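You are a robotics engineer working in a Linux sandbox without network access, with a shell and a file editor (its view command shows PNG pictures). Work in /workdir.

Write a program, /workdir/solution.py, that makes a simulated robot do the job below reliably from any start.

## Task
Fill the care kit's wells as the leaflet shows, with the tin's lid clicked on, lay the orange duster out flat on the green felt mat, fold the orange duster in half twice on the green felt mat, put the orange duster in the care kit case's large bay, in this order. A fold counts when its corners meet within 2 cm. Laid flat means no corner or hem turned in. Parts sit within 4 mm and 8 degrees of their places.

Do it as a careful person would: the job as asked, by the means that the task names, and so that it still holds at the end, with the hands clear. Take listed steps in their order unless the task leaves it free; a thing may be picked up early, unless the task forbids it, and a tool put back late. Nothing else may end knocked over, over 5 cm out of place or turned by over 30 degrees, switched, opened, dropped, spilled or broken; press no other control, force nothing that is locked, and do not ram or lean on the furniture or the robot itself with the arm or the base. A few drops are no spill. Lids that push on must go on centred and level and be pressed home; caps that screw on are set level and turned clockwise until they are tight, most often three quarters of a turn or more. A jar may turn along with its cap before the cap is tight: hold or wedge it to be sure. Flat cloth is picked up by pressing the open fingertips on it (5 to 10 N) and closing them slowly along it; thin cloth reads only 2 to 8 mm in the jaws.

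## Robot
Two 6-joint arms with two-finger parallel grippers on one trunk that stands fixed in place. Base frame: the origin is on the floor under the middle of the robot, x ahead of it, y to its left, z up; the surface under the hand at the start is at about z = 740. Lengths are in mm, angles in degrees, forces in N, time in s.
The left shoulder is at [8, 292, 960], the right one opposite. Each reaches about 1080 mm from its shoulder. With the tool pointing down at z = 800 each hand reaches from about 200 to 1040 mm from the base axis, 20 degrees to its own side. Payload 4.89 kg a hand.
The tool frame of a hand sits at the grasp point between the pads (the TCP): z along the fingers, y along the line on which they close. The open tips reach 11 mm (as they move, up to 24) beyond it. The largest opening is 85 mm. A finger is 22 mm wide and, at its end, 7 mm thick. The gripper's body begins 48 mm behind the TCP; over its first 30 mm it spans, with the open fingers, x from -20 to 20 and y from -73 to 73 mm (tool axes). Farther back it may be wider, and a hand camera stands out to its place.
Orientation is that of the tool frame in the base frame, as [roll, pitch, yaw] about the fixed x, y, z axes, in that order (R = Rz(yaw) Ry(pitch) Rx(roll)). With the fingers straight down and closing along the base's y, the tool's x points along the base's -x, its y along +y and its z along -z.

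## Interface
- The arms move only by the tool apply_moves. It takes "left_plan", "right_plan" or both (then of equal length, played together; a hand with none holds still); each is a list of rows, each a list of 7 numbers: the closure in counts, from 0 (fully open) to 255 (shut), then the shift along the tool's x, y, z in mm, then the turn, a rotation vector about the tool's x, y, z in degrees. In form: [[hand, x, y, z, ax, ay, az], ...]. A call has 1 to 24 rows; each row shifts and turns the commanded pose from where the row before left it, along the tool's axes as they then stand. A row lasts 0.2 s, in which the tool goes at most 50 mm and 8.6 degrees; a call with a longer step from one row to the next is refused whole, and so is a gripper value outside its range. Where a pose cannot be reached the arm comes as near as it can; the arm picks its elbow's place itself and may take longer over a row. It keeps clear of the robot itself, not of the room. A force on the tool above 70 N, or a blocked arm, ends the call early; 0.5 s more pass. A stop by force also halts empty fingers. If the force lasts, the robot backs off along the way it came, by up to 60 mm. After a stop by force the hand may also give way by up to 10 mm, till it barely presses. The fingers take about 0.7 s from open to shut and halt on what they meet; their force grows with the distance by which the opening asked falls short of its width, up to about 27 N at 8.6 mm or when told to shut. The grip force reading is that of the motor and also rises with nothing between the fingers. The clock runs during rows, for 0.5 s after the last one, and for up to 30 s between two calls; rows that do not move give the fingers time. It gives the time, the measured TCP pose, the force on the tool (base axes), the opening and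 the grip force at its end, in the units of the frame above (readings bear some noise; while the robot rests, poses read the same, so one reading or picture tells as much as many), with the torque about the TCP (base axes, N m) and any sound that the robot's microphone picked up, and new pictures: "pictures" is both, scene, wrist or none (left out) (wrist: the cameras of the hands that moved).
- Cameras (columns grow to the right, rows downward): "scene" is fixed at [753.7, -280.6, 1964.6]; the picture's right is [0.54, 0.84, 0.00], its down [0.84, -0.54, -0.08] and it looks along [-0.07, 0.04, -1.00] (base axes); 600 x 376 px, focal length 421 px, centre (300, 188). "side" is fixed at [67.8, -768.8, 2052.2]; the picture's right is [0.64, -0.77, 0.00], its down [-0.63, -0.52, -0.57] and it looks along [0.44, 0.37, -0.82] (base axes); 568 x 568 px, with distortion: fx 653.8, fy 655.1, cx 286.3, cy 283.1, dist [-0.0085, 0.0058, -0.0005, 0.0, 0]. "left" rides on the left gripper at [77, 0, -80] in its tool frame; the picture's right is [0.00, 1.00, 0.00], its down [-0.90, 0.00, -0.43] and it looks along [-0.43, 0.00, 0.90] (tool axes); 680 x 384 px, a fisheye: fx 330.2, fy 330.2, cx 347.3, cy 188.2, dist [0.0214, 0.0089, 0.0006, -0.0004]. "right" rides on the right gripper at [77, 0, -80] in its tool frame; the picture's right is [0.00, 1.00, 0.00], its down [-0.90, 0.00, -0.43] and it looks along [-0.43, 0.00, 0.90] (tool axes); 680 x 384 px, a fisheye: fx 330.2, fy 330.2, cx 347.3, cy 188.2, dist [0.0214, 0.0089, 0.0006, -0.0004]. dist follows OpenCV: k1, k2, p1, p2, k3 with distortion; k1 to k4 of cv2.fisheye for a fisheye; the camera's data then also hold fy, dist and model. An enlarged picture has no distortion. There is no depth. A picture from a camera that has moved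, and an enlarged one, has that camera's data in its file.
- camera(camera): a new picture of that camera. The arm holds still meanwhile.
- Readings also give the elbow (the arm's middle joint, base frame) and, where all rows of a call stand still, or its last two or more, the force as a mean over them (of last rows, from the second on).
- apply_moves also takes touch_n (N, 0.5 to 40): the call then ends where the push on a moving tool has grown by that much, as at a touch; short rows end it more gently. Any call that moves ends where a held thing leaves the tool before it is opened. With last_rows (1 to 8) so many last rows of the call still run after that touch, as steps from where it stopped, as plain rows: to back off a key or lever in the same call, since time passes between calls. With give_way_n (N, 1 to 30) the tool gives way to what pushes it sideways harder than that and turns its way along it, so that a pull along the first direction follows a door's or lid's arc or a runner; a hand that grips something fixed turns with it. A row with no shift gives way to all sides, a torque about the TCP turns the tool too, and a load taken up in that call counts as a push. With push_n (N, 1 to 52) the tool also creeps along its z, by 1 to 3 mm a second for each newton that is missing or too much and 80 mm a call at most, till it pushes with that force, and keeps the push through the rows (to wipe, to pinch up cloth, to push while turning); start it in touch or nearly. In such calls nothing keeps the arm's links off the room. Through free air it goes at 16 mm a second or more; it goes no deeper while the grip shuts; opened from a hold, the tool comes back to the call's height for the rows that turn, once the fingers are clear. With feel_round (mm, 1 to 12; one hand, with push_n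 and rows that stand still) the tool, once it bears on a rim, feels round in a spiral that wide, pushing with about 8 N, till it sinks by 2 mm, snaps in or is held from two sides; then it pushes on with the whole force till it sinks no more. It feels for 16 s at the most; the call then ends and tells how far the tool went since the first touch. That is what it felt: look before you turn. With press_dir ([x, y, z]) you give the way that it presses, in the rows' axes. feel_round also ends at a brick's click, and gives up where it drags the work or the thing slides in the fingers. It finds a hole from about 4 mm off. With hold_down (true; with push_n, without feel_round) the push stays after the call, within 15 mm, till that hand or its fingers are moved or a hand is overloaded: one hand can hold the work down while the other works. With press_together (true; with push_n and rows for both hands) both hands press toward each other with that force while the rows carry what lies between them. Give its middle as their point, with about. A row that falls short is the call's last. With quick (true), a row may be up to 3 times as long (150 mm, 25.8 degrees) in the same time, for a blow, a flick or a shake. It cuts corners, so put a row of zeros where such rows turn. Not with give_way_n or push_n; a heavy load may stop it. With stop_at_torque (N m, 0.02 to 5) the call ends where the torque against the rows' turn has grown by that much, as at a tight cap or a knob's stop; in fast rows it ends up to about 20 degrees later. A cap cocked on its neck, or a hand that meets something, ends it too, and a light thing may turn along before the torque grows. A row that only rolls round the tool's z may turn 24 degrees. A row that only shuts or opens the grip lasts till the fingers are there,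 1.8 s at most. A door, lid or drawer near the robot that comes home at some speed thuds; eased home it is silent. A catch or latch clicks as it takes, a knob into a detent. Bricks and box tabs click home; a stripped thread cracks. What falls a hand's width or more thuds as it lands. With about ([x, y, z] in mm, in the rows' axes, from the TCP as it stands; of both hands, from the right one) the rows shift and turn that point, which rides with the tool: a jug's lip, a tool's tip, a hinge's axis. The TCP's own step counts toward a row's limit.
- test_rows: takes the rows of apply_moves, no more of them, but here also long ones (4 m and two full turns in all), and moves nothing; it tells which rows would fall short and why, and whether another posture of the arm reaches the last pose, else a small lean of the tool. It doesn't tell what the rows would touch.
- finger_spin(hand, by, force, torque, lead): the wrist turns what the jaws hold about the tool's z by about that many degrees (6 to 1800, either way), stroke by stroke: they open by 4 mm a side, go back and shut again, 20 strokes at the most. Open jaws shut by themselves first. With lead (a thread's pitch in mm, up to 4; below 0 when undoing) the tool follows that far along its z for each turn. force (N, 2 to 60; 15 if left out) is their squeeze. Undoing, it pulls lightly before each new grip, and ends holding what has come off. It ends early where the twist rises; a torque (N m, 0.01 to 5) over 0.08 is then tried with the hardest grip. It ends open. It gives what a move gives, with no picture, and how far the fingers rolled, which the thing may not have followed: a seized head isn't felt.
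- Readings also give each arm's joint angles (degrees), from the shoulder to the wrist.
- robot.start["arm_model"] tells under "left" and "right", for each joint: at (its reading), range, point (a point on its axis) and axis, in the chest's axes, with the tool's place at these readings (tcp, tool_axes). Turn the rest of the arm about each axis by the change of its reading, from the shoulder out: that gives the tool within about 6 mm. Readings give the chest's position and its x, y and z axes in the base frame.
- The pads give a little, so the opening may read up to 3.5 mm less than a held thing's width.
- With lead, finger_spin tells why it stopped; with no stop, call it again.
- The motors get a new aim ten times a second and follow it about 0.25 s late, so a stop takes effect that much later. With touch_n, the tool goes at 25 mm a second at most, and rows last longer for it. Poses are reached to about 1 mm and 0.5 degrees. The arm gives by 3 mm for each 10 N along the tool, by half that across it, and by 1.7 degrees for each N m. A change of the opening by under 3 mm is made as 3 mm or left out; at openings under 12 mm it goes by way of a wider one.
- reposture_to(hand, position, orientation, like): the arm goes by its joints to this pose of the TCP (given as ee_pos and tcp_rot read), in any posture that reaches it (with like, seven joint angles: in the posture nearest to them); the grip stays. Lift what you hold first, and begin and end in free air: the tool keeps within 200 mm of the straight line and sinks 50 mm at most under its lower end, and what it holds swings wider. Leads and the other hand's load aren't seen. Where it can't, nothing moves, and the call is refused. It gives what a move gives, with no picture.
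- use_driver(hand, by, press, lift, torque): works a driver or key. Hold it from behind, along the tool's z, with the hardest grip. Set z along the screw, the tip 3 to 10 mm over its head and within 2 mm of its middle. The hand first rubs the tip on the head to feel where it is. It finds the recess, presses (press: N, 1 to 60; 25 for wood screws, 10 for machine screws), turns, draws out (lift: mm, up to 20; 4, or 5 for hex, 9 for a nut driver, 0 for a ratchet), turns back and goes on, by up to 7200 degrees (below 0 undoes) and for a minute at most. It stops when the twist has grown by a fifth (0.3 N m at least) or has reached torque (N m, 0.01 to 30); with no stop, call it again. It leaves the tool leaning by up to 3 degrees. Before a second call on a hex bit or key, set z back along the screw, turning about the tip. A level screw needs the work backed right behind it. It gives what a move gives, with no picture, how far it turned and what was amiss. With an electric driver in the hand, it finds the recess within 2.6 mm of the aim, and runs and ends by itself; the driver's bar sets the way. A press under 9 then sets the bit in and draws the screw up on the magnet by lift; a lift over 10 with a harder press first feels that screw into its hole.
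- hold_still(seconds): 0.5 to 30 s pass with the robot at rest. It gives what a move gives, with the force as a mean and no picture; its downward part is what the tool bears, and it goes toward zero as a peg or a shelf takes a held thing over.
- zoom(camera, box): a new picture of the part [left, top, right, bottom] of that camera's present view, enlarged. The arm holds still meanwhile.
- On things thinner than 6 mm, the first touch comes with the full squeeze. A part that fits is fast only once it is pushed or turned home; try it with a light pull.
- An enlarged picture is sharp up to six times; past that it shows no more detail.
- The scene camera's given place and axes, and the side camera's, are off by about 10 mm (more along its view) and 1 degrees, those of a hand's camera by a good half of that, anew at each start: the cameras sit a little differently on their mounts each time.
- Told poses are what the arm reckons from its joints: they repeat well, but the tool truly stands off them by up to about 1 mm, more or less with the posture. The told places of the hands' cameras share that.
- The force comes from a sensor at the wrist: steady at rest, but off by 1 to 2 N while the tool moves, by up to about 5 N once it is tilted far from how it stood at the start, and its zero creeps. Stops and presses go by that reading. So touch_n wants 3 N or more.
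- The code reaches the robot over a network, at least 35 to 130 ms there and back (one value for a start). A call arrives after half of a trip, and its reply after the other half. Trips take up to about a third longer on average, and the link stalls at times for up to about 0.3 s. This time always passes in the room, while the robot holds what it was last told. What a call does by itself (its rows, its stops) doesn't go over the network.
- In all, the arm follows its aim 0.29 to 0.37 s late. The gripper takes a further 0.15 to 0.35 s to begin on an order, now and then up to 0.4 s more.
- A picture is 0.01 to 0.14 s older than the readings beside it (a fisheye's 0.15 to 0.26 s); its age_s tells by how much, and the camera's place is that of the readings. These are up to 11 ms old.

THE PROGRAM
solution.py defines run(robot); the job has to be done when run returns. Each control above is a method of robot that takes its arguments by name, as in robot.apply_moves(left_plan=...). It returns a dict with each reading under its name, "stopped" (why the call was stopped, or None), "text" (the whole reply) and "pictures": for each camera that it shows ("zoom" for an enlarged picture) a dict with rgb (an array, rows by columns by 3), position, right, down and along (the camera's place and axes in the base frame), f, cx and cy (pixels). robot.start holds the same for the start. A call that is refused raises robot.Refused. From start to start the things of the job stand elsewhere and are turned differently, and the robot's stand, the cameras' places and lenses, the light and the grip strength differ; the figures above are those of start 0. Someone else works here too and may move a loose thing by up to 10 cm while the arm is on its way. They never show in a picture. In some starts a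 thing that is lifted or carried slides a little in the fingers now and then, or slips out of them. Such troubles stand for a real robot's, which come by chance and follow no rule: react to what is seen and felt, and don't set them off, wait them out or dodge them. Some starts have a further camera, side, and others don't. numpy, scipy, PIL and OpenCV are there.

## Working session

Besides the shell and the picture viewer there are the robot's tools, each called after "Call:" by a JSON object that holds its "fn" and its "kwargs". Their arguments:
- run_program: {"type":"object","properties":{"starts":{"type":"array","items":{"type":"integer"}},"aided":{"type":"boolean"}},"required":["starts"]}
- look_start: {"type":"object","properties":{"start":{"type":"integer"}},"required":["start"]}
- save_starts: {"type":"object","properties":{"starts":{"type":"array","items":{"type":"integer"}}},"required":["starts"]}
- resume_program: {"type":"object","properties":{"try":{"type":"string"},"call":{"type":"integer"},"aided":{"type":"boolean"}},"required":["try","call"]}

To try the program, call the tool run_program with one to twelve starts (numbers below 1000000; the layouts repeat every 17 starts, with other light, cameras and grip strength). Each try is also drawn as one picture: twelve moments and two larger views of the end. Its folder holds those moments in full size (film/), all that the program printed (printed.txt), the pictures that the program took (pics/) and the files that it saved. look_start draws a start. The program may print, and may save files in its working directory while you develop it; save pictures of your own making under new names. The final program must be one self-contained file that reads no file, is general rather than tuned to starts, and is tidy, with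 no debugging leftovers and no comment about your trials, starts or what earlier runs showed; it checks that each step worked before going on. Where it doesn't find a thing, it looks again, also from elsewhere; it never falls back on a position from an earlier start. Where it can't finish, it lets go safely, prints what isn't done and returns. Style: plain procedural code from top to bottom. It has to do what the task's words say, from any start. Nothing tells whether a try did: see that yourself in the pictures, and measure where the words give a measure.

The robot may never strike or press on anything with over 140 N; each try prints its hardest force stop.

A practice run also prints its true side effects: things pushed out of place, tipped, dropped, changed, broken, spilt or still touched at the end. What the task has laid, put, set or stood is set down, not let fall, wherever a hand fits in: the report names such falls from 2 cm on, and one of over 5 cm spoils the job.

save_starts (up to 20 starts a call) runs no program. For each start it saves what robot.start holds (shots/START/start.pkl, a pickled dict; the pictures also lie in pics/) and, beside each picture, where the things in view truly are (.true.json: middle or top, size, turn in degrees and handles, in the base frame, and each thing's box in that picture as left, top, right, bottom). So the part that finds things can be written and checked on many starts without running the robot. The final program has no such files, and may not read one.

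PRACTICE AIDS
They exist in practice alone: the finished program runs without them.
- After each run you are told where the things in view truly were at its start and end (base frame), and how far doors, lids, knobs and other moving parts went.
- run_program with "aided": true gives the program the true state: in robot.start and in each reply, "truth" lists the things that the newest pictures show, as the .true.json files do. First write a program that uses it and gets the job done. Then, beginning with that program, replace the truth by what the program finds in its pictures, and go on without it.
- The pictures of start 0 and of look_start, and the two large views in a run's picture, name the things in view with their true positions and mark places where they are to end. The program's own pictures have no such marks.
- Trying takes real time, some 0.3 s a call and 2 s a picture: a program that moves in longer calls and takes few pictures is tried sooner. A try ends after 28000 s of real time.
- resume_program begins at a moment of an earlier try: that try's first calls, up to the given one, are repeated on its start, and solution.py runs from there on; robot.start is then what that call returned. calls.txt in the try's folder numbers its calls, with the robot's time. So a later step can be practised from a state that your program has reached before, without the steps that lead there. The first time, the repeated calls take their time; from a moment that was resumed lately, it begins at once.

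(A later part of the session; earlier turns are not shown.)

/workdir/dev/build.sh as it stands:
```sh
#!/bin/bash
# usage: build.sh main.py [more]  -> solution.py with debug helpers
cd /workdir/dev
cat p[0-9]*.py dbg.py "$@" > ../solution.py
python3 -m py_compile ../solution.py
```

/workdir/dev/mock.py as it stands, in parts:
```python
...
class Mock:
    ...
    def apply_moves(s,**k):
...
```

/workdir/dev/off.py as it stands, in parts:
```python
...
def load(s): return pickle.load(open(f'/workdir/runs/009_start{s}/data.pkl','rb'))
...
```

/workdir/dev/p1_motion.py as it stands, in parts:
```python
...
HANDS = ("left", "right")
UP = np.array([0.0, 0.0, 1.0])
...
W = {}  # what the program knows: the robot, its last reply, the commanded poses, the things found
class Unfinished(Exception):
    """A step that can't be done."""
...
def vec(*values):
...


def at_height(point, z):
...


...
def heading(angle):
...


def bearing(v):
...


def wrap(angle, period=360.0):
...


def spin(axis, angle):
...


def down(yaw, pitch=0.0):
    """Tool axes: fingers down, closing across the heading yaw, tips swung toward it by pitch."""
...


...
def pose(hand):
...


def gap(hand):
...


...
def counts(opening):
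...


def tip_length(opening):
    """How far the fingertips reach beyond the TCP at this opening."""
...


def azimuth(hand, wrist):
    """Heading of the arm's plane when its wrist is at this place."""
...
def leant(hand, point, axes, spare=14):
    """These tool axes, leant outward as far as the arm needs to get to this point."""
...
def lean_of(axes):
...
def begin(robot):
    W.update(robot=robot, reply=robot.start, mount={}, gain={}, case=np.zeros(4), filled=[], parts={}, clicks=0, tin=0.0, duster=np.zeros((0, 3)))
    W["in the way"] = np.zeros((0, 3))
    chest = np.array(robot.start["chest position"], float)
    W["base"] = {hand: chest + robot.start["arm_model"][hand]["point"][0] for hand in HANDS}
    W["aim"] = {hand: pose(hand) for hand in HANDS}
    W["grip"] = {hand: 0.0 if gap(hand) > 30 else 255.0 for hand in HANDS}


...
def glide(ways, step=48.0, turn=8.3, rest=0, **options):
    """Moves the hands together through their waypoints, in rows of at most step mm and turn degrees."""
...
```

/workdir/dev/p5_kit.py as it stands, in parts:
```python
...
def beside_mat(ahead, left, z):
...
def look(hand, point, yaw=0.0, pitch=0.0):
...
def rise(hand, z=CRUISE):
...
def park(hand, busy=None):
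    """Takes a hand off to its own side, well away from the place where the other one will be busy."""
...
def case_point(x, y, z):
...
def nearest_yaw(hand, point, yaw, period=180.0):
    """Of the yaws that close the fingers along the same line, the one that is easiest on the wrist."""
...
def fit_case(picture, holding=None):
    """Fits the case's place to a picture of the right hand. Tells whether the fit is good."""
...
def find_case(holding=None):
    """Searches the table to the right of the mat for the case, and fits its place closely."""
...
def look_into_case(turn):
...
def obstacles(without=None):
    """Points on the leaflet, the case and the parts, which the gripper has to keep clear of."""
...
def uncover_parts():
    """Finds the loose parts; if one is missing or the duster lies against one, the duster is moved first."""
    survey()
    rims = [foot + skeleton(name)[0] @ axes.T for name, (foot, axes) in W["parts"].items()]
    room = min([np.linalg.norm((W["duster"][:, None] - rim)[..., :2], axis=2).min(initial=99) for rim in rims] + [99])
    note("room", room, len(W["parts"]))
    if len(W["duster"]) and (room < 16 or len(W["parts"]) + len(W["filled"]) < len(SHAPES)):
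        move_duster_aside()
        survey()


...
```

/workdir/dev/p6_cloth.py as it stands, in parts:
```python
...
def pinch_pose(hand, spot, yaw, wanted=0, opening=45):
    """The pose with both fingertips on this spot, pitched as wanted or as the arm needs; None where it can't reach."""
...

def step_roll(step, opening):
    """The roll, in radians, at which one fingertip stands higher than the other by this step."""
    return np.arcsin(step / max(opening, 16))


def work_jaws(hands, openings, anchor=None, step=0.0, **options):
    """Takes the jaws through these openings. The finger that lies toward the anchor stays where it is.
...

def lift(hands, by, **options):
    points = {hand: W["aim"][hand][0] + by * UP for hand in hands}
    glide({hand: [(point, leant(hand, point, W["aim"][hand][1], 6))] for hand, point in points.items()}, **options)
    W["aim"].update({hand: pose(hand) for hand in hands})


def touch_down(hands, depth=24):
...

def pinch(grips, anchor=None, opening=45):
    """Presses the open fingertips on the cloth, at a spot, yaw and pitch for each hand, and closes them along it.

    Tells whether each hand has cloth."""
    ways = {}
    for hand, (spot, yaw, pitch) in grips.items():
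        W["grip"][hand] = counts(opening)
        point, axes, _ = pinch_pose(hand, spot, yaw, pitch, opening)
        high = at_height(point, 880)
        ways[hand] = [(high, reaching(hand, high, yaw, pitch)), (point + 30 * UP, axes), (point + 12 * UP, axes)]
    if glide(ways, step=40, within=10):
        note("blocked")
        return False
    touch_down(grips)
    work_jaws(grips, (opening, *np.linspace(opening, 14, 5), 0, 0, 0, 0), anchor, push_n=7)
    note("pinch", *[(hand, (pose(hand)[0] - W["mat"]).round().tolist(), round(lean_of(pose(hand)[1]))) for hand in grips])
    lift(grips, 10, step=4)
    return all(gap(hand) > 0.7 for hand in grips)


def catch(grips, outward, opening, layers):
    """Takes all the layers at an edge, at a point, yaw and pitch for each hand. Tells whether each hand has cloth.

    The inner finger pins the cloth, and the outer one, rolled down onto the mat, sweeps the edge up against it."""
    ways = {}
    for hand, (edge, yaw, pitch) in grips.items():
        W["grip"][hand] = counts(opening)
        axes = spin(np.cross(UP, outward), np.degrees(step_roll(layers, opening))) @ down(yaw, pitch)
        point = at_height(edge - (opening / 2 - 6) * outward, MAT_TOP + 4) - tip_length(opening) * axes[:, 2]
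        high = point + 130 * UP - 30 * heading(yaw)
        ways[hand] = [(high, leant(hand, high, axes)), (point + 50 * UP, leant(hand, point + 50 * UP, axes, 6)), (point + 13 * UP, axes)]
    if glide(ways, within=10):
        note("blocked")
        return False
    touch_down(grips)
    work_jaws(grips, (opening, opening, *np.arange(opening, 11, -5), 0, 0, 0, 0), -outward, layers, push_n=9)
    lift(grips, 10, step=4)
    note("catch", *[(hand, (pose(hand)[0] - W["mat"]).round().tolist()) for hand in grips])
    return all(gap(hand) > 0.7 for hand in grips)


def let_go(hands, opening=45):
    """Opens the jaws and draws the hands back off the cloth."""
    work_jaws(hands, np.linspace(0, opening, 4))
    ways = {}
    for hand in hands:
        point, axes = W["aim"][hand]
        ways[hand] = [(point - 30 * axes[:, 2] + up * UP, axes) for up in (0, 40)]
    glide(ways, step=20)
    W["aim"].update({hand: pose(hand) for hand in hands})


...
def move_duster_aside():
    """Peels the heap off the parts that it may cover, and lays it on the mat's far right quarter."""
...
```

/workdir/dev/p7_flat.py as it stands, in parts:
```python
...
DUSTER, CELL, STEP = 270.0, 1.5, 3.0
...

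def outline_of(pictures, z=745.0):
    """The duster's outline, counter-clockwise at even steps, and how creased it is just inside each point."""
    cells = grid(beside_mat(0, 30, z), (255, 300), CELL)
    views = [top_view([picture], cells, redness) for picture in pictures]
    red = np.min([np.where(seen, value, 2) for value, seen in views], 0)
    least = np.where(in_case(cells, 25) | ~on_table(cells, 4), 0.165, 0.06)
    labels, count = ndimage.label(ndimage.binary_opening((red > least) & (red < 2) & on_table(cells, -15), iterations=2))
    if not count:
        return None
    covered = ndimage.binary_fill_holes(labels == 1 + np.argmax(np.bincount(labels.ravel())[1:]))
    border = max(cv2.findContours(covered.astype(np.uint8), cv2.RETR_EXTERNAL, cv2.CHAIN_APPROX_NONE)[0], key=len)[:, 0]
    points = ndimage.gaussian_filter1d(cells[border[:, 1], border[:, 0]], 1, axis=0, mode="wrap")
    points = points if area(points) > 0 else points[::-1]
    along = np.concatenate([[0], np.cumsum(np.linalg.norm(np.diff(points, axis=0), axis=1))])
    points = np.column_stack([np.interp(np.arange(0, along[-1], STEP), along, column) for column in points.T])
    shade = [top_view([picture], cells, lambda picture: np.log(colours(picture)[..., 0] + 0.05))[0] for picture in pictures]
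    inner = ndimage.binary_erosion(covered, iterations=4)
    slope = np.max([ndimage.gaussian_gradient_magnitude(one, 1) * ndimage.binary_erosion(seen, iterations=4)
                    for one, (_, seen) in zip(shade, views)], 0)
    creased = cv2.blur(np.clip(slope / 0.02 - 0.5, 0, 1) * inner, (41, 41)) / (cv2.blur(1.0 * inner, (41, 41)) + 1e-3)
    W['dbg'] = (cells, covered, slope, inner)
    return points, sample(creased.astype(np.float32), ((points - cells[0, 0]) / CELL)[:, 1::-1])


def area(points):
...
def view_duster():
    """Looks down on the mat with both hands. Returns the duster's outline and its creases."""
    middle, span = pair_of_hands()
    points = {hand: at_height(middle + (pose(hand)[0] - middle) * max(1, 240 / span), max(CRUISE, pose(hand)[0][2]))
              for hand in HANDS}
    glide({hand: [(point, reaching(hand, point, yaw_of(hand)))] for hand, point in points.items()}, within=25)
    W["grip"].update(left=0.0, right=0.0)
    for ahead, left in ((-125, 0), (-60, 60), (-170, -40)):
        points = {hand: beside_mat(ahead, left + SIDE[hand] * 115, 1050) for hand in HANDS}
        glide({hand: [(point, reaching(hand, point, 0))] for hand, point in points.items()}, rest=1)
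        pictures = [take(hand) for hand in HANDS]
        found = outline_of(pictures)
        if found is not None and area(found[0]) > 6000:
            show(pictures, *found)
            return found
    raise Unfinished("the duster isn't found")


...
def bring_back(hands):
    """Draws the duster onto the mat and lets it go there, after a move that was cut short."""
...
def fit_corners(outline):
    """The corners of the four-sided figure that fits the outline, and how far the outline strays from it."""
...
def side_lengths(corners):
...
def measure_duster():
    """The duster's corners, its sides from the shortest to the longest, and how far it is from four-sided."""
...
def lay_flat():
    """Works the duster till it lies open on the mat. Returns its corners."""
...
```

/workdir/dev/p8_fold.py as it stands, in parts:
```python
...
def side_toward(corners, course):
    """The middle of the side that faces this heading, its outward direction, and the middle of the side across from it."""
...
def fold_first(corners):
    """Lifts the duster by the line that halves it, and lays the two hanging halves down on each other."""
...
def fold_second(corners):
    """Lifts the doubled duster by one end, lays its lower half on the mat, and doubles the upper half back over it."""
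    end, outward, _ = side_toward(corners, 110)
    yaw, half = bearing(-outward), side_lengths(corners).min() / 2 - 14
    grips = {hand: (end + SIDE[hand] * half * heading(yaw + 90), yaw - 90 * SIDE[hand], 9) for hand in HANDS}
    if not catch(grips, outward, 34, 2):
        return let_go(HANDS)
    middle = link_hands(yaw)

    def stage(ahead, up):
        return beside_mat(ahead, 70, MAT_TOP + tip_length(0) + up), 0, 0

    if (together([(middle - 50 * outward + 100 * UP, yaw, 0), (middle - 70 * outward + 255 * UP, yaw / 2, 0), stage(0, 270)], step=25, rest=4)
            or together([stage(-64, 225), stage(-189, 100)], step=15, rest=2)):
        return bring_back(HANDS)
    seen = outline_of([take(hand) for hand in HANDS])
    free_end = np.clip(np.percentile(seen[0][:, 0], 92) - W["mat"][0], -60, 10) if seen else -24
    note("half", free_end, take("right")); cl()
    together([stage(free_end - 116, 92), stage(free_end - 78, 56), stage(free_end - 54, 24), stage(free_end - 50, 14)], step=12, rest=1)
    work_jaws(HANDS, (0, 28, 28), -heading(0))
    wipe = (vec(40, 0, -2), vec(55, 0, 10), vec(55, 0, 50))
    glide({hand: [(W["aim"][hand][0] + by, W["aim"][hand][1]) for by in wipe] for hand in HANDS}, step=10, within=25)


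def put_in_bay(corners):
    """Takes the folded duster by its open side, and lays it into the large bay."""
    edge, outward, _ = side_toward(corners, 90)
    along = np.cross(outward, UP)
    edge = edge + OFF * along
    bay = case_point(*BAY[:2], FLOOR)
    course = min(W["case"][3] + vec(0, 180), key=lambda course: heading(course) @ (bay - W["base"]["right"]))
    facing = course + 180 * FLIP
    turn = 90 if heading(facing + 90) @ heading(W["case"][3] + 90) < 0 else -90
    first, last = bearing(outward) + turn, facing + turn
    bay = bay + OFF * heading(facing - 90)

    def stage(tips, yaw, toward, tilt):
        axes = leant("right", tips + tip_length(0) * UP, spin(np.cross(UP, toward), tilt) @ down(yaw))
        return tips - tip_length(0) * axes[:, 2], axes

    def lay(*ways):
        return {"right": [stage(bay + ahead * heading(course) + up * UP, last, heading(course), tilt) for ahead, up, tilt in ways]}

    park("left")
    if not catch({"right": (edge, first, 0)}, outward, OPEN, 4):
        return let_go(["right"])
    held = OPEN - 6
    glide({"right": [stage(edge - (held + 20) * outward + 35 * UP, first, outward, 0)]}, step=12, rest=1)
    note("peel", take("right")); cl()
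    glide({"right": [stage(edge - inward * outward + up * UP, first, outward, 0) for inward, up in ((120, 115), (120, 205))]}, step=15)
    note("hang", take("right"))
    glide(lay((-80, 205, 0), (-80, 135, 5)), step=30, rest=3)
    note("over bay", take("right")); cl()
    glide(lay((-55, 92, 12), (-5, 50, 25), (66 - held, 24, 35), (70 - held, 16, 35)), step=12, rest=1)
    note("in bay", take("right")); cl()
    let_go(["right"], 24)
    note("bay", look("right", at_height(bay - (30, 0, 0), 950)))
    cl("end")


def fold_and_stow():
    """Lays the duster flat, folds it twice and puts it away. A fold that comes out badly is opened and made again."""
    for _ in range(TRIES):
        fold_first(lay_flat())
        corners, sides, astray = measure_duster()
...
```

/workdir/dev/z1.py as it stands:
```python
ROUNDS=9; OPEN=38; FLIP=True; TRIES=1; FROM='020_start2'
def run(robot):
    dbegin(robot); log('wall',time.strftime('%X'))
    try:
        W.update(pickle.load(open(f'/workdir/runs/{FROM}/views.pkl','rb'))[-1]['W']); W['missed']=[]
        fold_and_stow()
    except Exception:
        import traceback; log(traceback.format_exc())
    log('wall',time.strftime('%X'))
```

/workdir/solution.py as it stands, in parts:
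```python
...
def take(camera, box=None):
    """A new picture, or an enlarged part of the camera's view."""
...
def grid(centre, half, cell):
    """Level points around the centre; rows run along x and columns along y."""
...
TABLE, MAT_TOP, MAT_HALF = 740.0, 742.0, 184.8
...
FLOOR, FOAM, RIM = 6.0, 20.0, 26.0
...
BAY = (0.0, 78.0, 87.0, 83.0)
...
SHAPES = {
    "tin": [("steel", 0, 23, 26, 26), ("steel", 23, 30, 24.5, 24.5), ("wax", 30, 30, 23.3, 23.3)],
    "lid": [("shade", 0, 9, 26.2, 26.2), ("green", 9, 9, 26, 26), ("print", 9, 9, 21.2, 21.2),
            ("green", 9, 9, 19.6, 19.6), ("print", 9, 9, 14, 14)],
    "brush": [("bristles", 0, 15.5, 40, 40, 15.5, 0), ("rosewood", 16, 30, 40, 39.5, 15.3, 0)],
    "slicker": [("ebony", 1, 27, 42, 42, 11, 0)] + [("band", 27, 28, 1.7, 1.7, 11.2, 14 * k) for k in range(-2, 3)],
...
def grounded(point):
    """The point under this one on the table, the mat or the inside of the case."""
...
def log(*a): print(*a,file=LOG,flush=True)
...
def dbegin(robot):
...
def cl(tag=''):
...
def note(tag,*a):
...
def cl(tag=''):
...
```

Call:
{"fn": "resume_program", "kwargs": {"try": "031_start2", "call": 121, "aided": true}}

```text
start 2: the program ran to its end; ended at 258 s after 15 calls; force stops 0; side effects: kit cloth is still touched; picture: runs/036_start2/film.png
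truly, at the start (base frame, mm): care kit case middle [733.0, -458.0, 753.0], turned 100.0 degrees; beeswax tin middle [724.0, 96.0, 755.0], turned -99.0 degrees; buffing brush middle [666.0, 419.0, 755.0], turned -101.0 degrees; leather oil bottle middle [575.0, 79.0, 778.0], turned 21.0 degrees; leather dye bottle middle [731.0, 216.0, 774.0], turned 112.0 degrees; wool dauber middle [668.0, 167.0, 766.0], turned -107.0 degrees; edge slicker middle [546.0, 371.0, 754.0], turned 119.0 degrees; suede eraser middle [636.0, 263.0, 757.0], turned 163.0 degrees; beeswax tin lid middle [580.0, 184.0, 744.0], turned -143.0 degrees; orange duster middle [633.0, 24.0, 759.0], its own corners [[569.0, 42.0, 743.0], [619.0, 11.0, 744.0], [628.0, -45.0, 748.0], [617.0, 138.0, 741.0]], 27% lying open; green felt mat top [720.0, -130.0, 742.0], turned -90.0 degrees; care kit case's large bay top [656.0, -471.0, 746.0], turned 100.0 degrees
truly, at the end (base frame, mm): care kit case middle [733.0, -458.0, 753.0], turned 100.0 degrees; beeswax tin middle [724.0, 96.0, 755.0], turned -99.0 degrees; buffing brush middle [666.0, 419.0, 755.0], turned -101.0 degrees; leather oil bottle middle [575.0, 79.0, 778.0], turned 21.0 degrees; leather dye bottle middle [731.0, 216.0, 774.0], turned 112.0 degrees; wool dauber middle [668.0, 167.0, 766.0], turned -107.0 degrees; edge slicker middle [546.0, 371.0, 754.0], turned 119.0 degrees; suede eraser middle [636.0, 263.0, 757.0], turned 163.0 degrees; beeswax tin lid middle [580.0, 184.0, 744.0], turned -143.0 degrees; orange duster middle [634.0, -307.0, 931.0], its own corners [[693.0, -322.0, 973.0], [692.0, -328.0, 965.0], [686.0, -317.0, 965.0], [673.0, -314.0, 958.0]], 9% lying open; green felt mat top [720.0, -130.0, 742.0], turned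 -90.0 degrees; care kit case's large bay top [656.0, -471.0, 746.0], turned 100.0 degrees; kit leaflet middle [907.0, 290.0, 873.0], turned -92.0 degrees
```

```bash
cd /workdir; for d in $(ls -d runs/* | tail -3); do echo $d; cat $d/log.txt | cut -c1-190; done; python3 dev/rows.py pics/a.png 270 'd0[2-9]*.png' $(ls -d runs/* | tail -3)
```

```text
runs/034_start2
wall 00:04:46
   cloth  [[-26, 142, 17], [-17, 134, 7], [-23, 141, 3], [-35, 142, 1]] open 0.25 top 18.0 sides [16. 10. 12. 18.] diag [14. 21.]
[8/238 #4] measured [130.9 135.9 136.6 137.4] 4.16 |  | gap 85.1 84.7
variant 0 ('E1', 22, 0)
[26/246 #8] down [-145.9   70.    27.2] | stopped in row 6 (right hand): the force on the to | gap 85.1 22.0
[44/248 #10] shut [-136.4   70.8   26.8] |  | gap 85.1 2.9
   cloth  [[-27, 143, 17], [-18, 135, 7], [-23, 141, 3], [-34, 142, 1]] open 0.24 top 22.0 sides [16.  9. 11. 17.] diag [15. 18.]
[85/254 #13] hang |  | gap 85.1 2.9
   cloth  [[-27, 140, 96], [-41, 130, 87], [-48, 137, 90], [-53, 126, 89]] open 0.08 top 230.0 sides [19. 10. 12. 30.] diag [22. 13.]
[107/258 #15] carried |  | gap 85.1 2.9
   cloth  [[-71, -162, 96], [-86, -155, 89], [-85, -144, 91], [-94, -146, 91]] open 0.07 top 230.0 sides [18. 11.  9. 28.] diag [23. 12.]
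wall 00:06:32
runs/035_start2
wall 00:07:27
   cloth  [[-26, 142, 17], [-17, 134, 7], [-23, 141, 3], [-35, 142, 1]] open 0.25 top 18.0 sides [16. 10. 12. 18.] diag [14. 21.]
[9/238 #4] measured [130.9 136.  136.6 137.4] 4.16 |  | gap 85.1 84.7
variant 1 ('C4', 70, 0)
[27/245 #8] down [-33.6 127.   17.1] | stopped in row 6 (right hand): the force on the to | gap 85.1 69.9
[34/247 #10] shut [-32.9 125.9  18.2] | stopped in row 3 (right hand): the held thing left | gap 85.1 65.2
   cloth  [[-25, 142, 16], [-17, 133, 6], [-22, 140, 2], [-35, 142, 1]] open 0.25 top 17.0 sides [16.  9. 13. 18.] diag [14. 21.]
[76/253 #13] hang |  | gap 85.1 2.9
   cloth  [[-91, 61, 245], [-88, 64, 232], [-95, 57, 227], [-95, 105, 22]] open 0.15 top 245.0 sides [ 14.  11. 211. 227.] diag [ 19. 214.]
[96/256 #15] carried |  | gap 85.1 2.9
   cloth  [[-29, -125, 245], [-26, -126, 232], [-34, -123, 226], [5, -111, 19]] open 0.14 top 245.0 sides [ 13.  10. 211. 229.] diag [ 20. 216.]
wall 00:09:01
runs/036_start2
wall 00:09:55
   cloth  [[-26, 142, 17], [-17, 134, 7], [-23, 141, 3], [-35, 142, 1]] open 0.25 top 18.0 sides [16. 10. 12. 18.] diag [14. 21.]
[7/238 #4] measured [130.9 136.  136.6 137.4] 4.16 |  | gap 85.1 84.7
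variant 2 ('E4', 70, 3)
[22/245 #8] down [-87.2 111.2  18.9] | stopped in row 6 (right hand): the force on the to | gap 85.1 69.9
[62/249 #10] shut [-85.4  78.5  26.6] |  | gap 85.1 4.0
   cloth  [[-41, 118, 15], [-34, 113, 6], [-44, 112, 6], [-58, 103, 1]] open 0.21 top 31.0 sides [12. 10. 17. 27.] diag [11. 26.]
[74/251 #11] SHORT right [-85.7  76.1  31.1] [-0.3 -2.4 -5.5] 0.54  |  | gap 85.1 4.0
[112/255 #13] hang |  | gap 85.1 4.0
   cloth  [[-41, 27, 230], [-35, 24, 222], [-46, 22, 222], [-58, 12, 217]] open 0.09 top 243.0 sides [10. 11. 16. 26.] diag [11. 26.]
[137/258 #15] carried |  | gap 85.1 4.0
   cloth  [[-27, -192, 231], [-28, -198, 223], [-34, -187, 223], [-48, -184, 216]] open 0.09 top 242.0 sides [10. 13. 16. 27.] diag [12. 25.]
wall 00:12:10
```

View /workdir/pics/a.png

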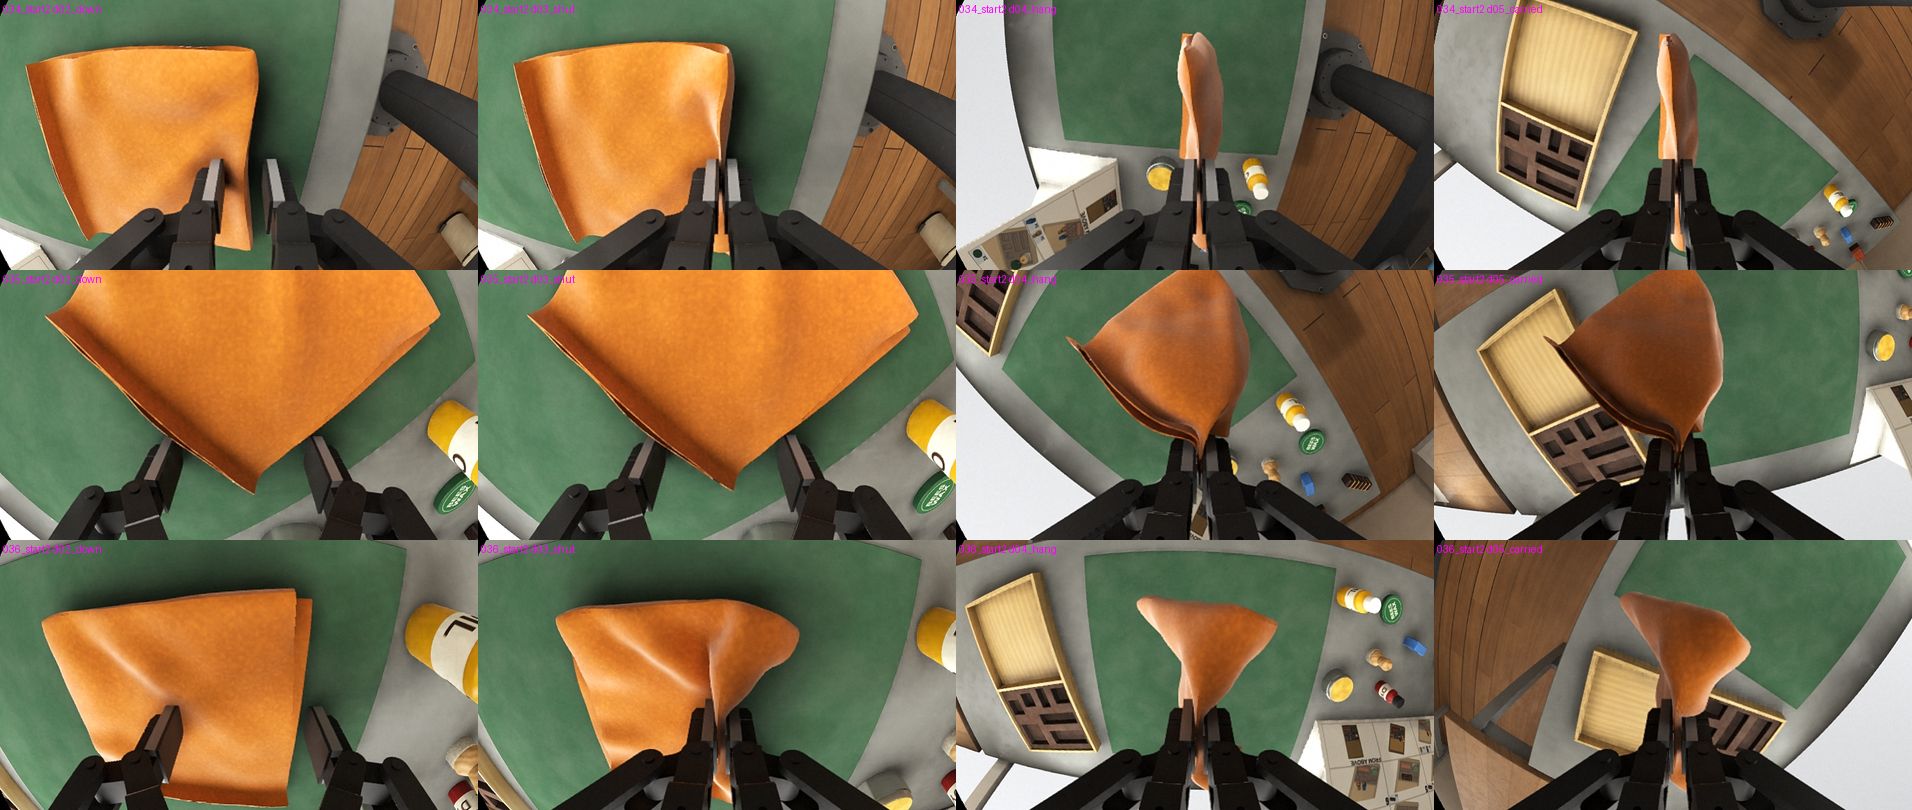

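```bash
cd /workdir/dev; grep -n "catch(grips" ../runs/031_start2/solution.py; cp p6_cloth.py old/p6_v2.py; cp p8_fold.py old/p8_v2.py; python3 - <<'EOF'
import re
s=open('p6_cloth.py').read()
a=s.index('def step_roll'); b=s.index('def lift(')
s=s[:a]+'''def work_jaws(hands, openings, anchor=None, **options):
    """Takes the jaws through these openings. The finger that lies toward the anchor stays where it is."""
    plans = {}
    for hand in hands:
        toward = np.zeros(3) if anchor is None else vec(0, np.sign(anchor @ W["aim"][hand][1][:, 1]), 0)
        plans[hand + "_plan"] = [[counts(after), *(toward * (before - after) / 2).tolist(), 0, 0, 0]
                                 for before, after in zip(openings, openings[1:])]
    W["reply"] = W["robot"].apply_moves(**plans, **options)
    for hand in hands:
        W["grip"][hand], W["aim"][hand] = counts(openings[-1]), pose(hand)


'''+s[b:]
s=s.replace('''def pinch(grips''','''def gather(hands, opening, anchor, newtons):
    """Presses the open fingertips down and closes them slowly along the cloth. Tells whether each hand has some."""
    touch_down(hands)
    for _ in range(3):
        work_jaws(hands, (opening, opening, *np.arange(opening, 11, -6), 0, 0, 0, 0), anchor, push_n=newtons)
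        if not W["reply"]["stopped"]:
            break
        note("gather stopped")
        opening = max(gap(hand) for hand in hands)
    note("gathered", *[(hand, (pose(hand)[0] - W["mat"]).round().tolist(), round(lean_of(pose(hand)[1]))) for hand in hands])
    lift(hands, 10, step=4)
    return all(gap(hand) > 0.7 for hand in hands)


def pinch(grips''')
s=s.replace('''    """Presses the open fingertips on the cloth, at a spot, yaw and pitch for each hand, and closes them along it.

    Tells whether each hand has cloth."""''','''    """Pinches up the cloth's top layer, at a spot, yaw and pitch for each hand. Tells whether each hand has cloth."""''')
a=s.index('    if glide(ways, step=40, within=10):'); b=s.index('def catch(')
s=s[:a]+'''    return not glide(ways, step=40, within=10) and gather(grips, opening, anchor, 7)


'''+s[b:]
s=s.replace('def catch(grips, outward, opening, layers):','def catch(grips, outward, opening, roll):').replace('np.degrees(step_roll(layers, opening))','roll')
a=s.index('    if glide(ways, within=10):'); b=s.index('def let_go(')
s=s[:a]+'''    return not glide(ways, within=10) and gather(grips, opening, -outward, 9)


'''+s[b:]
open('p6_cloth.py','w').write(s)

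s=open('p7_flat.py').read()
s=s.replace('''def outline_of(pictures, z=745.0):
    """The duster's outline, counter-clockwise at even steps, and how creased it is just inside each point."""
    cells = grid(beside_mat(0, 30, z), (255, 300), CELL)''','''def outline_of(pictures, centre):
    """The duster's outline, counter-clockwise at even steps, and how creased it is just inside each point."""
    cells = grid(centre, (255, 300), CELL)''')
s=s.replace("found = outline_of(pictures)","found = outline_of(pictures, beside_mat(0, 30, MAT_TOP + 3))")
open('p7_flat.py','w').write(s)

s=open('p8_fold.py').read()
s=s.replace("catch(grips, outward, 34, 2)","catch(grips, outward, 34, 4)")
s=s.replace("outline_of([take(hand) for hand in HANDS])","outline_of([take(hand) for hand in HANDS], W[\"mat\"] + 3 * UP)")
a=s.index('def put_in_bay')
s=s[:a]+'''def put_in_bay(corners):
    """Takes the folded duster by its last fold, and lays it into the large bay."""
    edge, outward, _ = side_toward(corners, 180)
    bay = case_point(*BAY[:2], FLOOR)
    course = min(W["case"][3] + vec(0, 180), key=lambda course: heading(course) @ (bay - W["base"]["right"]))
    first = nearest_yaw("right", edge, bearing(outward) + 90)
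    last = azimuth("right", bay) + wrap(W["case"][3] - 90 - azimuth("right", bay))

    def stage(tips, yaw, tilt=0):
        axes = leant("right", tips + tip_length(0) * UP, spin(heading(course + 90), tilt) @ down(yaw))
        return tips - tip_length(0) * axes[:, 2], axes

    def lay(*ways):
        return {"right": [stage(bay + ahead * heading(course) + up * UP, last, tilt) for ahead, up, tilt in ways]}

    park("left")
    if not catch({"right": (edge, first, 0)}, outward, 22, 0):
        return let_go(["right"], 24)
    peel = [stage(edge - inward * outward + up * UP, first) for inward, up in ((40, 45), (105, 115), (105, 230))]
    if glide({"right": peel}, step=15) or glide(lay((-66, 230, 0), (-66, 140, 0)), step=25, rest=3):
        return bring_back(["right"])
    note("over bay", take("right")); cl()
    glide(lay((-52, 105, 10), (0, 55, 25), (50, 24, 30), (56, 16, 30)), step=12, rest=1)
    note("in bay", take("right")); cl()
    let_go(["right"], 20)


def duster_at_case():
    """The outline of what lies of the duster in or about the case, or None."""
    bay = case_point(*BAY[:2], FLOOR + 6)
    rise("right", 960)
    seen = outline_of([look("right", at_height(bay, 960), azimuth("right", bay) + turn) for turn in (-40, 40)], bay)
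    note("bay", take("right")); cl("end")
    return seen[0] if seen and area(seen[0]) > 3000 else None


def lies_in_bay(outline):
    local = (outline - W["case"][:3]) @ spin(UP, W["case"][3])
    corners, astray = fit_corners(outline)
    note("in bay?", (np.abs(local[:, :2] - BAY[:2]) - BAY[2:]).max(0), side_lengths(corners), astray)
    return (np.abs(local[:, :2] - BAY[:2]) < vec(*BAY[2:]) + 3).all() and side_lengths(corners).min() > 115 and astray < 25


def take_back(outline):
    """Brings a duster that has come down badly in or about the case back to the mat."""
    cells = grid(outline.mean(0), 150, 10.0).reshape(-1, 3)
    depths = np.array([cv2.pointPolygonTest(np.float32(outline[:, :2]), tuple(cell[:2]), True) for cell in cells])
    for index, turn in itertools.product(np.argsort(-depths)[:np.sum(depths > 12)], (0, 90)):
        spot, yaw = cells[index], nearest_yaw("right", cells[index], W["case"][3] + turn)
        if grounded(spot)[2] < TABLE + FLOOR + 4 and pinch_pose("right", spot, yaw):
            pinch({"right": (spot, yaw, 0)})
            return bring_back(["right"])


def fold_and_stow():
    """Lays the duster flat, folds it twice and puts it away. What comes out badly is opened and done again."""
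    for _ in range(TRIES):
        fold_first(lay_flat())
        corners, sides, astray = measure_duster()
        if astray > 11 or sides[0] < 128 or sides[1] > 146 or sides[2] < 260 or sides[3] > 286:
            continue
        fold_second(corners)
        rise("right")
        if not fit_case(look_into_case(0)):
            find_case()
        corners, sides, astray = measure_duster()
        if astray > 11 or sides[0] < 125 or sides[3] > 152:
            continue
        put_in_bay(corners)
        outline = duster_at_case()
        if outline is not None and lies_in_bay(outline):
            return
        if outline is not None:
            take_back(outline)
    raise Unfinished("the duster doesn't get folded and put away")
'''
open('p8_fold.py','w').write(s)

s=open('p5_kit.py').read()
s=s.replace('''    if len(W["duster"]) and (room < 16 or len(W["parts"]) + len(W["filled"]) < len(SHAPES)):
        move_duster_aside()''','''    if len(W["duster"]) and W["duster moves"] < 2 and (room < 16 or len(W["parts"]) + len(W["filled"]) < len(SHAPES)):
        W["duster moves"] += 1
        move_duster_aside()''')
open('p5_kit.py','w').write(s)
s=open('p1_motion.py').read()
s=s.replace('''    W["in the way"] = np.zeros((0, 3))''','''    W["in the way"], W["duster moves"] = np.zeros((0, 3)), 0''')
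open('p1_motion.py','w').write(s)
EOF
cat > z2.py <<'EOF'
ROUNDS=9; TRIES=1; FROM='020_start2'
def run(robot):
    dbegin(robot); log('wall',time.strftime('%X'))
    try:
        W.update(pickle.load(open(f'/workdir/runs/{FROM}/views.pkl','rb'))[-1]['W']); W['missed']=[]
        rise("right")
        if not fit_case(look_into_case(0)):
            find_case()
        put_in_bay(measure_duster()[0])
        outline = duster_at_case()
        log(lies_in_bay(outline))
        W["in the way"]=obstacles()
        take_back(outline)
        view_duster()
    except Exception:
        import traceback; log(traceback.format_exc())
    log('wall',time.strftime('%X'))
EOF
./build.sh z2.py
```

```text
1261:def catch(grips, outward, opening, roll):
1658:    if not catch(grips, outward, 34, 2):
```

```bash
cd /workdir/dev; sed -i 's/catch(grips, outward, 34, 4)/catch(grips, outward, 34, 2)/' p8_fold.py; ./build.sh z2.py; python3 - <<'EOF'
import json,glob
for k in range(17):
    f=glob.glob(f'/workdir/shots/{k}/pics/*scene*.true.json')[0]
    t={x['name']:x for x in (lambda d: d if isinstance(d,list) else d.get('things',d))(json.load(open(f)))}
    c=t['care kit case']; m=t['green felt mat']; b=t["care kit case's large bay"]
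    print(k,c['centre'],c['yaw'],'bay',b['top'],'mat',m['top'])
EOF
```

```text
0 [669.0, -566.0, 753.0] -158.0 bay [698.0, -639.0, 746.0] mat [720.0, -180.0, 742.0]
1 [504.0, -375.0, 753.0] -80.0 bay [581.0, -361.0, 746.0] mat [520.0, 20.0, 742.0]
2 [733.0, -458.0, 753.0] 100.0 bay [656.0, -471.0, 746.0] mat [720.0, -130.0, 742.0]
3 [646.0, -544.0, 754.0] 16.0 bay [625.0, -469.0, 748.0] mat [720.0, -230.0, 742.0]
4 [861.0, -544.0, 754.0] -34.0 bay [905.0, -479.0, 748.0] mat [870.0, -180.0, 742.0]
5 [744.0, -432.0, 754.0] 19.0 bay [718.0, -359.0, 748.0] mat [770.0, -80.0, 742.0]
6 [666.0, -409.0, 753.0] 151.0 bay [629.0, -478.0, 746.0] mat [670.0, -30.0, 742.0]
7 [873.0, -459.0, 753.0] -56.0 bay [938.0, -415.0, 746.0] mat [820.0, -80.0, 742.0]
8 [728.0, -357.0, 754.0] -17.0 bay [751.0, -282.0, 748.0] mat [770.0, -30.0, 742.0]
9 [757.0, -596.0, 753.0] -136.0 bay [811.0, -652.0, 746.0] mat [770.0, -180.0, 742.0]
10 [774.0, -441.0, 754.0] -133.0 bay [831.0, -494.0, 747.0] mat [770.0, -130.0, 742.0]
11 [706.0, -508.0, 753.0] -85.0 bay [784.0, -500.0, 746.0] mat [670.0, -180.0, 742.0]
12 [838.0, -380.0, 753.0] -68.0 bay [911.0, -351.0, 746.0] mat [770.0, -30.0, 742.0]
13 [843.0, -383.0, 754.0] 20.0 bay [815.0, -309.0, 748.0] mat [870.0, -30.0, 742.0]
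14 [753.0, -529.0, 753.0] -105.0 bay [828.0, -549.0, 746.0] mat [720.0, -180.0, 742.0]
15 [698.0, -498.0, 753.0] 117.0 bay [628.0, -534.0, 746.0] mat [670.0, -80.0, 742.0]
16 [715.0, -436.0, 754.0] -79.0 bay [791.0, -421.0, 747.0] mat [720.0, -180.0, 742.0]
```

Call:
{"fn": "resume_program", "kwargs": {"try": "031_start2", "call": 121, "aided": true}}

```text
start 2: the program ran to its end; ended at 239 s after 2 calls; force stops 0; side effects: none; picture: runs/037_start2/film.png
truly, at the start (base frame, mm): care kit case middle [733.0, -458.0, 753.0], turned 100.0 degrees; beeswax tin middle [724.0, 96.0, 755.0], turned -99.0 degrees; buffing brush middle [666.0, 419.0, 755.0], turned -101.0 degrees; leather oil bottle middle [575.0, 79.0, 778.0], turned 21.0 degrees; leather dye bottle middle [731.0, 216.0, 774.0], turned 112.0 degrees; wool dauber middle [668.0, 167.0, 766.0], turned -107.0 degrees; edge slicker middle [546.0, 371.0, 754.0], turned 119.0 degrees; suede eraser middle [636.0, 263.0, 757.0], turned 163.0 degrees; beeswax tin lid middle [580.0, 184.0, 744.0], turned -143.0 degrees; orange duster middle [633.0, 24.0, 759.0], its own corners [[569.0, 42.0, 743.0], [619.0, 11.0, 744.0], [628.0, -45.0, 748.0], [617.0, 138.0, 741.0]], 27% lying open; green felt mat top [720.0, -130.0, 742.0], turned -90.0 degrees; care kit case's large bay top [656.0, -471.0, 746.0], turned 100.0 degrees
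truly, at the end (base frame, mm): care kit case middle [733.0, -458.0, 753.0], turned 100.0 degrees; beeswax tin middle [724.0, 96.0, 755.0], turned -99.0 degrees; buffing brush middle [666.0, 419.0, 755.0], turned -101.0 degrees; leather oil bottle middle [575.0, 79.0, 778.0], turned 21.0 degrees; leather dye bottle middle [731.0, 216.0, 774.0], turned 112.0 degrees; wool dauber middle [668.0, 167.0, 766.0], turned -107.0 degrees; edge slicker middle [546.0, 371.0, 754.0], turned 119.0 degrees; suede eraser middle [636.0, 263.0, 757.0], turned 163.0 degrees; beeswax tin lid middle [580.0, 184.0, 744.0], turned -143.0 degrees; orange duster middle [638.0, -57.0, 746.0], its own corners [[694.0, 13.0, 759.0], [703.0, 5.0, 749.0], [697.0, 12.0, 745.0], [685.0, 13.0, 743.0]], 25% lying open; green felt mat top [720.0, -130.0, 742.0], turned -90.0 degrees; care kit case's large bay top [656.0, -471.0, 746.0], turned 100.0 degrees
```

```bash
cd /workdir; dev/last 'd0[2-9]*.png' 300
```

```text
wall 00:14:35
Traceback (most recent call last):
  File "solution.py", line 1845, in run
    if not fit_case(look_into_case(0)):
           ~~~~~~~~^^^^^^^^^^^^^^^^^^^
  File "solution.py", line 776, in fit_case
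    share = fit_outlines([("case", behind(picture, parts))], (14, 6, 3, 2))
  File "solution.py", line 413, in fit_outlines
    start = np.concatenate([W["mount"].get(hand, np.zeros(6)), W["mat place"], W["case"]])
                                                               ~^^^^^^^^^^^^^
KeyError: 'mat place'

wall 00:14:40Traceback (most recent call last):
  File "/workdir/dev/rows.py", line 15, in <module>
    M=Image.new('RGB',(max(sum(i.width for i in r) for r in rows),h*len(rows)))
                       ~~~^^^^^^^^^^^^^^^^^^^^^^^^^^^^^^^^^^^^^^^
ValueError: max() iterable argument is empty
```

View /workdir/pics/a.png

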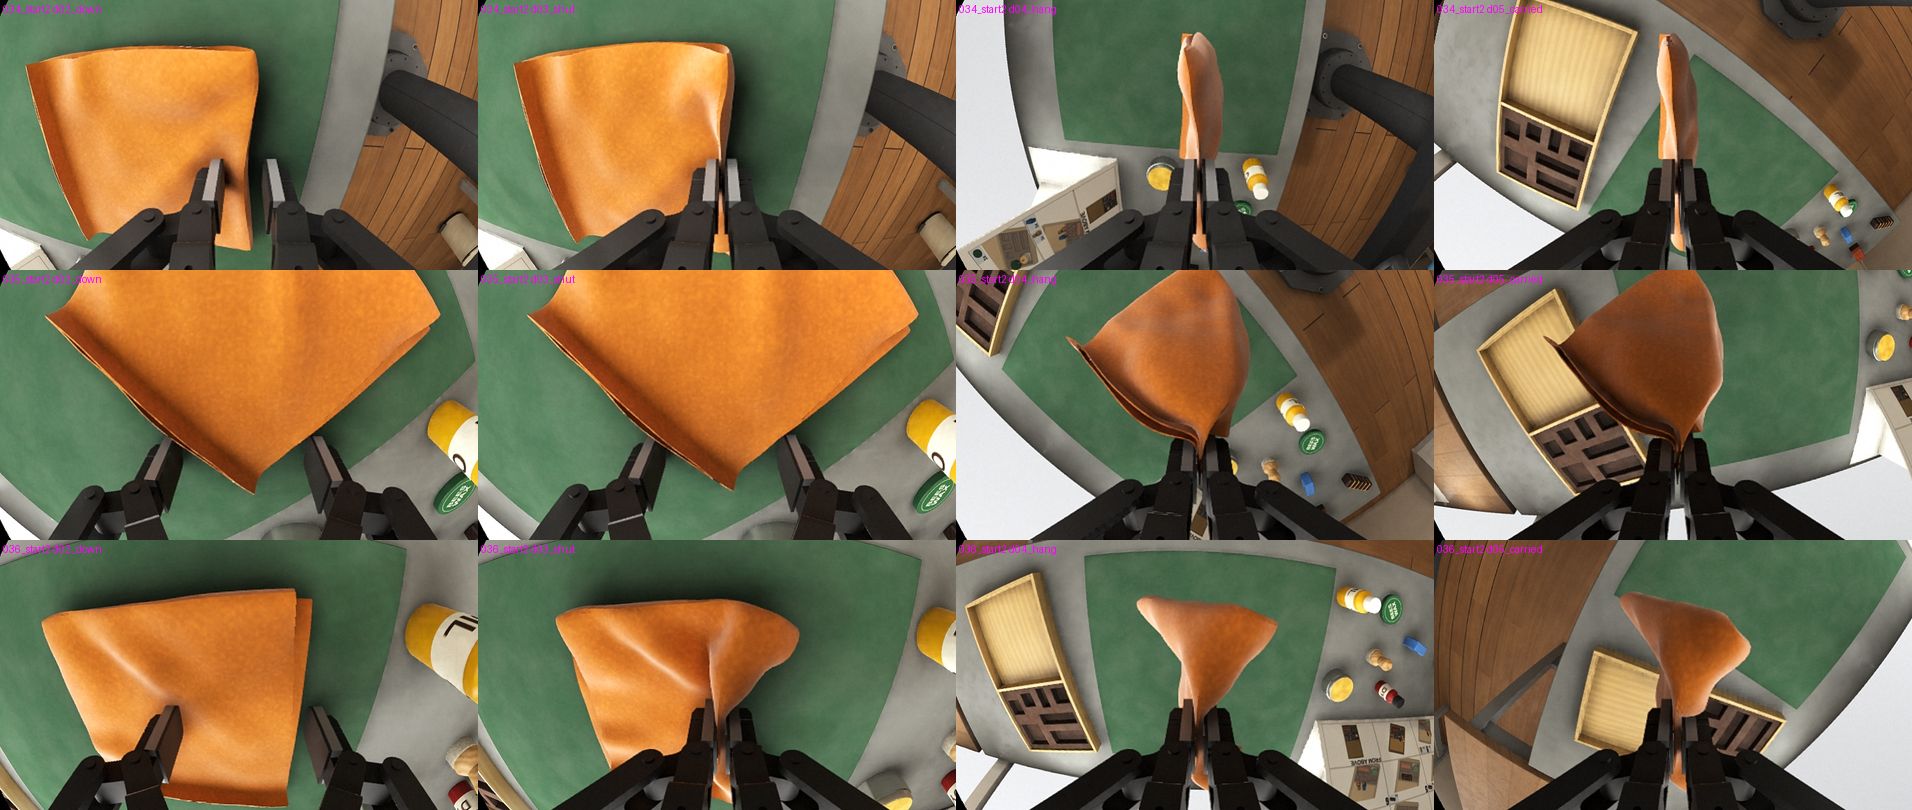

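```bash
cd /workdir/dev; python3 - <<'EOF'
s=open('p8_fold.py').read()
s=s.replace('''    first = nearest_yaw("right", edge, bearing(outward) + 90)
    last = azimuth("right", bay) + wrap(W["case"][3] - 90 - azimuth("right", bay))
''','''    last = nearest_yaw("right", bay, W["case"][3] - 90, 360)
    last = last if abs(last - azimuth("right", bay)) < 155 else nearest_yaw("right", bay, last)
    first = min(bearing(-outward) + vec(-90, 90), key=lambda yaw: abs(yaw - last))
''')
open('p8_fold.py','w').write(s)
EOF
sed -i "s/W\['missed'\]=\[\]/W['missed']=[]; W['mat place']=vec(*W['mat'],0)/" z2.py z1.py; ./build.sh z2.py
```

```text
(no output)
```

Call:
{"fn": "resume_program", "kwargs": {"try": "031_start2", "call": 121, "aided": true}}

```text
start 2: the program ran to its end; ended at 315 s after 38 calls; force stops 0; side effects: none; picture: runs/038_start2/film.png
truly, at the start (base frame, mm): care kit case middle [733.0, -458.0, 753.0], turned 100.0 degrees; beeswax tin middle [724.0, 96.0, 755.0], turned -99.0 degrees; buffing brush middle [666.0, 419.0, 755.0], turned -101.0 degrees; leather oil bottle middle [575.0, 79.0, 778.0], turned 21.0 degrees; leather dye bottle middle [731.0, 216.0, 774.0], turned 112.0 degrees; wool dauber middle [668.0, 167.0, 766.0], turned -107.0 degrees; edge slicker middle [546.0, 371.0, 754.0], turned 119.0 degrees; suede eraser middle [636.0, 263.0, 757.0], turned 163.0 degrees; beeswax tin lid middle [580.0, 184.0, 744.0], turned -143.0 degrees; orange duster middle [633.0, 24.0, 759.0], its own corners [[569.0, 42.0, 743.0], [619.0, 11.0, 744.0], [628.0, -45.0, 748.0], [617.0, 138.0, 741.0]], 27% lying open; green felt mat top [720.0, -130.0, 742.0], turned -90.0 degrees; care kit case's large bay top [656.0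, -471.0, 746.0], turned 100.0 degrees
truly, at the end (base frame, mm): care kit case middle [733.0, -458.0, 753.0], turned 100.0 degrees; beeswax tin middle [724.0, 96.0, 755.0], turned -99.0 degrees; buffing brush middle [666.0, 419.0, 755.0], turned -101.0 degrees; leather oil bottle middle [575.0, 79.0, 778.0], turned 21.0 degrees; leather dye bottle middle [731.0, 216.0, 774.0], turned 112.0 degrees; wool dauber middle [668.0, 167.0, 766.0], turned -107.0 degrees; edge slicker middle [546.0, 371.0, 754.0], turned 119.0 degrees; suede eraser middle [636.0, 263.0, 757.0], turned 163.0 degrees; beeswax tin lid middle [580.0, 184.0, 744.0], turned -143.0 degrees; orange duster middle [688.0, -80.0, 760.0], its own corners [[738.0, -145.0, 743.0], [662.0, -141.0, 751.0], [552.0, -64.0, 743.0], [665.0, -77.0, 743.0]], 27% lying open; green felt mat top [720.0, -130.0, 742.0], turned -90.0 degrees; care kit case's large bay top [656.0, -471.0, 746.0], turned 100.0 degrees
```

```bash
cd /workdir; dev/last 'd0[2-9]*.png' 300
```

```text
wall 00:15:51
[6/238 #2] case 0.95 [0.1 1.6 0.  0.1] |  | gap 85.1 84.7
   cloth  [[-26, 142, 17], [-17, 134, 7], [-23, 141, 3], [-35, 142, 1]] open 0.25 top 18.0 sides [16. 10. 12. 18.] diag [14. 21.]
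[14/242 #6] measured [131.5 135.4 136.5 137.4] 3.71 |  | gap 85.1 84.7
[42/252 #10] gathered ('right', [-137.0, 71.0, 27.0], 1) |  | gap 85.1 2.9
[114/264 #15] over bay |  | gap 85.1 2.9
   cloth  [[14, -417, 25], [3, -407, 17], [9, -398, 20], [3, -395, 20]] open 0.07 top 157.0 sides [17. 11.  7. 25.] diag [20. 12.]
[148/269 #17] in bay |  | gap 85.1 2.9
   cloth  [[10, -388, 22], [0, -396, 8], [8, -392, 7], [4, -372, 5]] open 0.25 top 31.0 sides [20. 10. 20. 24.] diag [16. 25.]
[192/285 #25] bay |  | gap 85.1 19.6
   cloth end [[10, -388, 22], [0, -396, 8], [8, -392, 7], [4, -372, 5]] open 0.25 top 27.0 sides [20. 10. 20. 24.] diag [16. 25.]
[192/285 #25] in bay? [-19.3  -9.4] [140.4 143.5  98.7 116.3] 24.64 |  | gap 85.1 19.6
False
[269/300 #28] gathered ('right', [-85.0, -358.0, 31.0], 0) |  | gap 85.1 2.1
[278/301 #29] BRING BACK |  | gap 85.1 2.1
   cloth  [[17, -15, 1], [-58, -11, 9], [-168, 65, 1], [-55, 52, 1]] open 0.27 top 51.0 sides [ 77. 135. 114. 100.] diag [203.  65.]
wall 00:21:50
```

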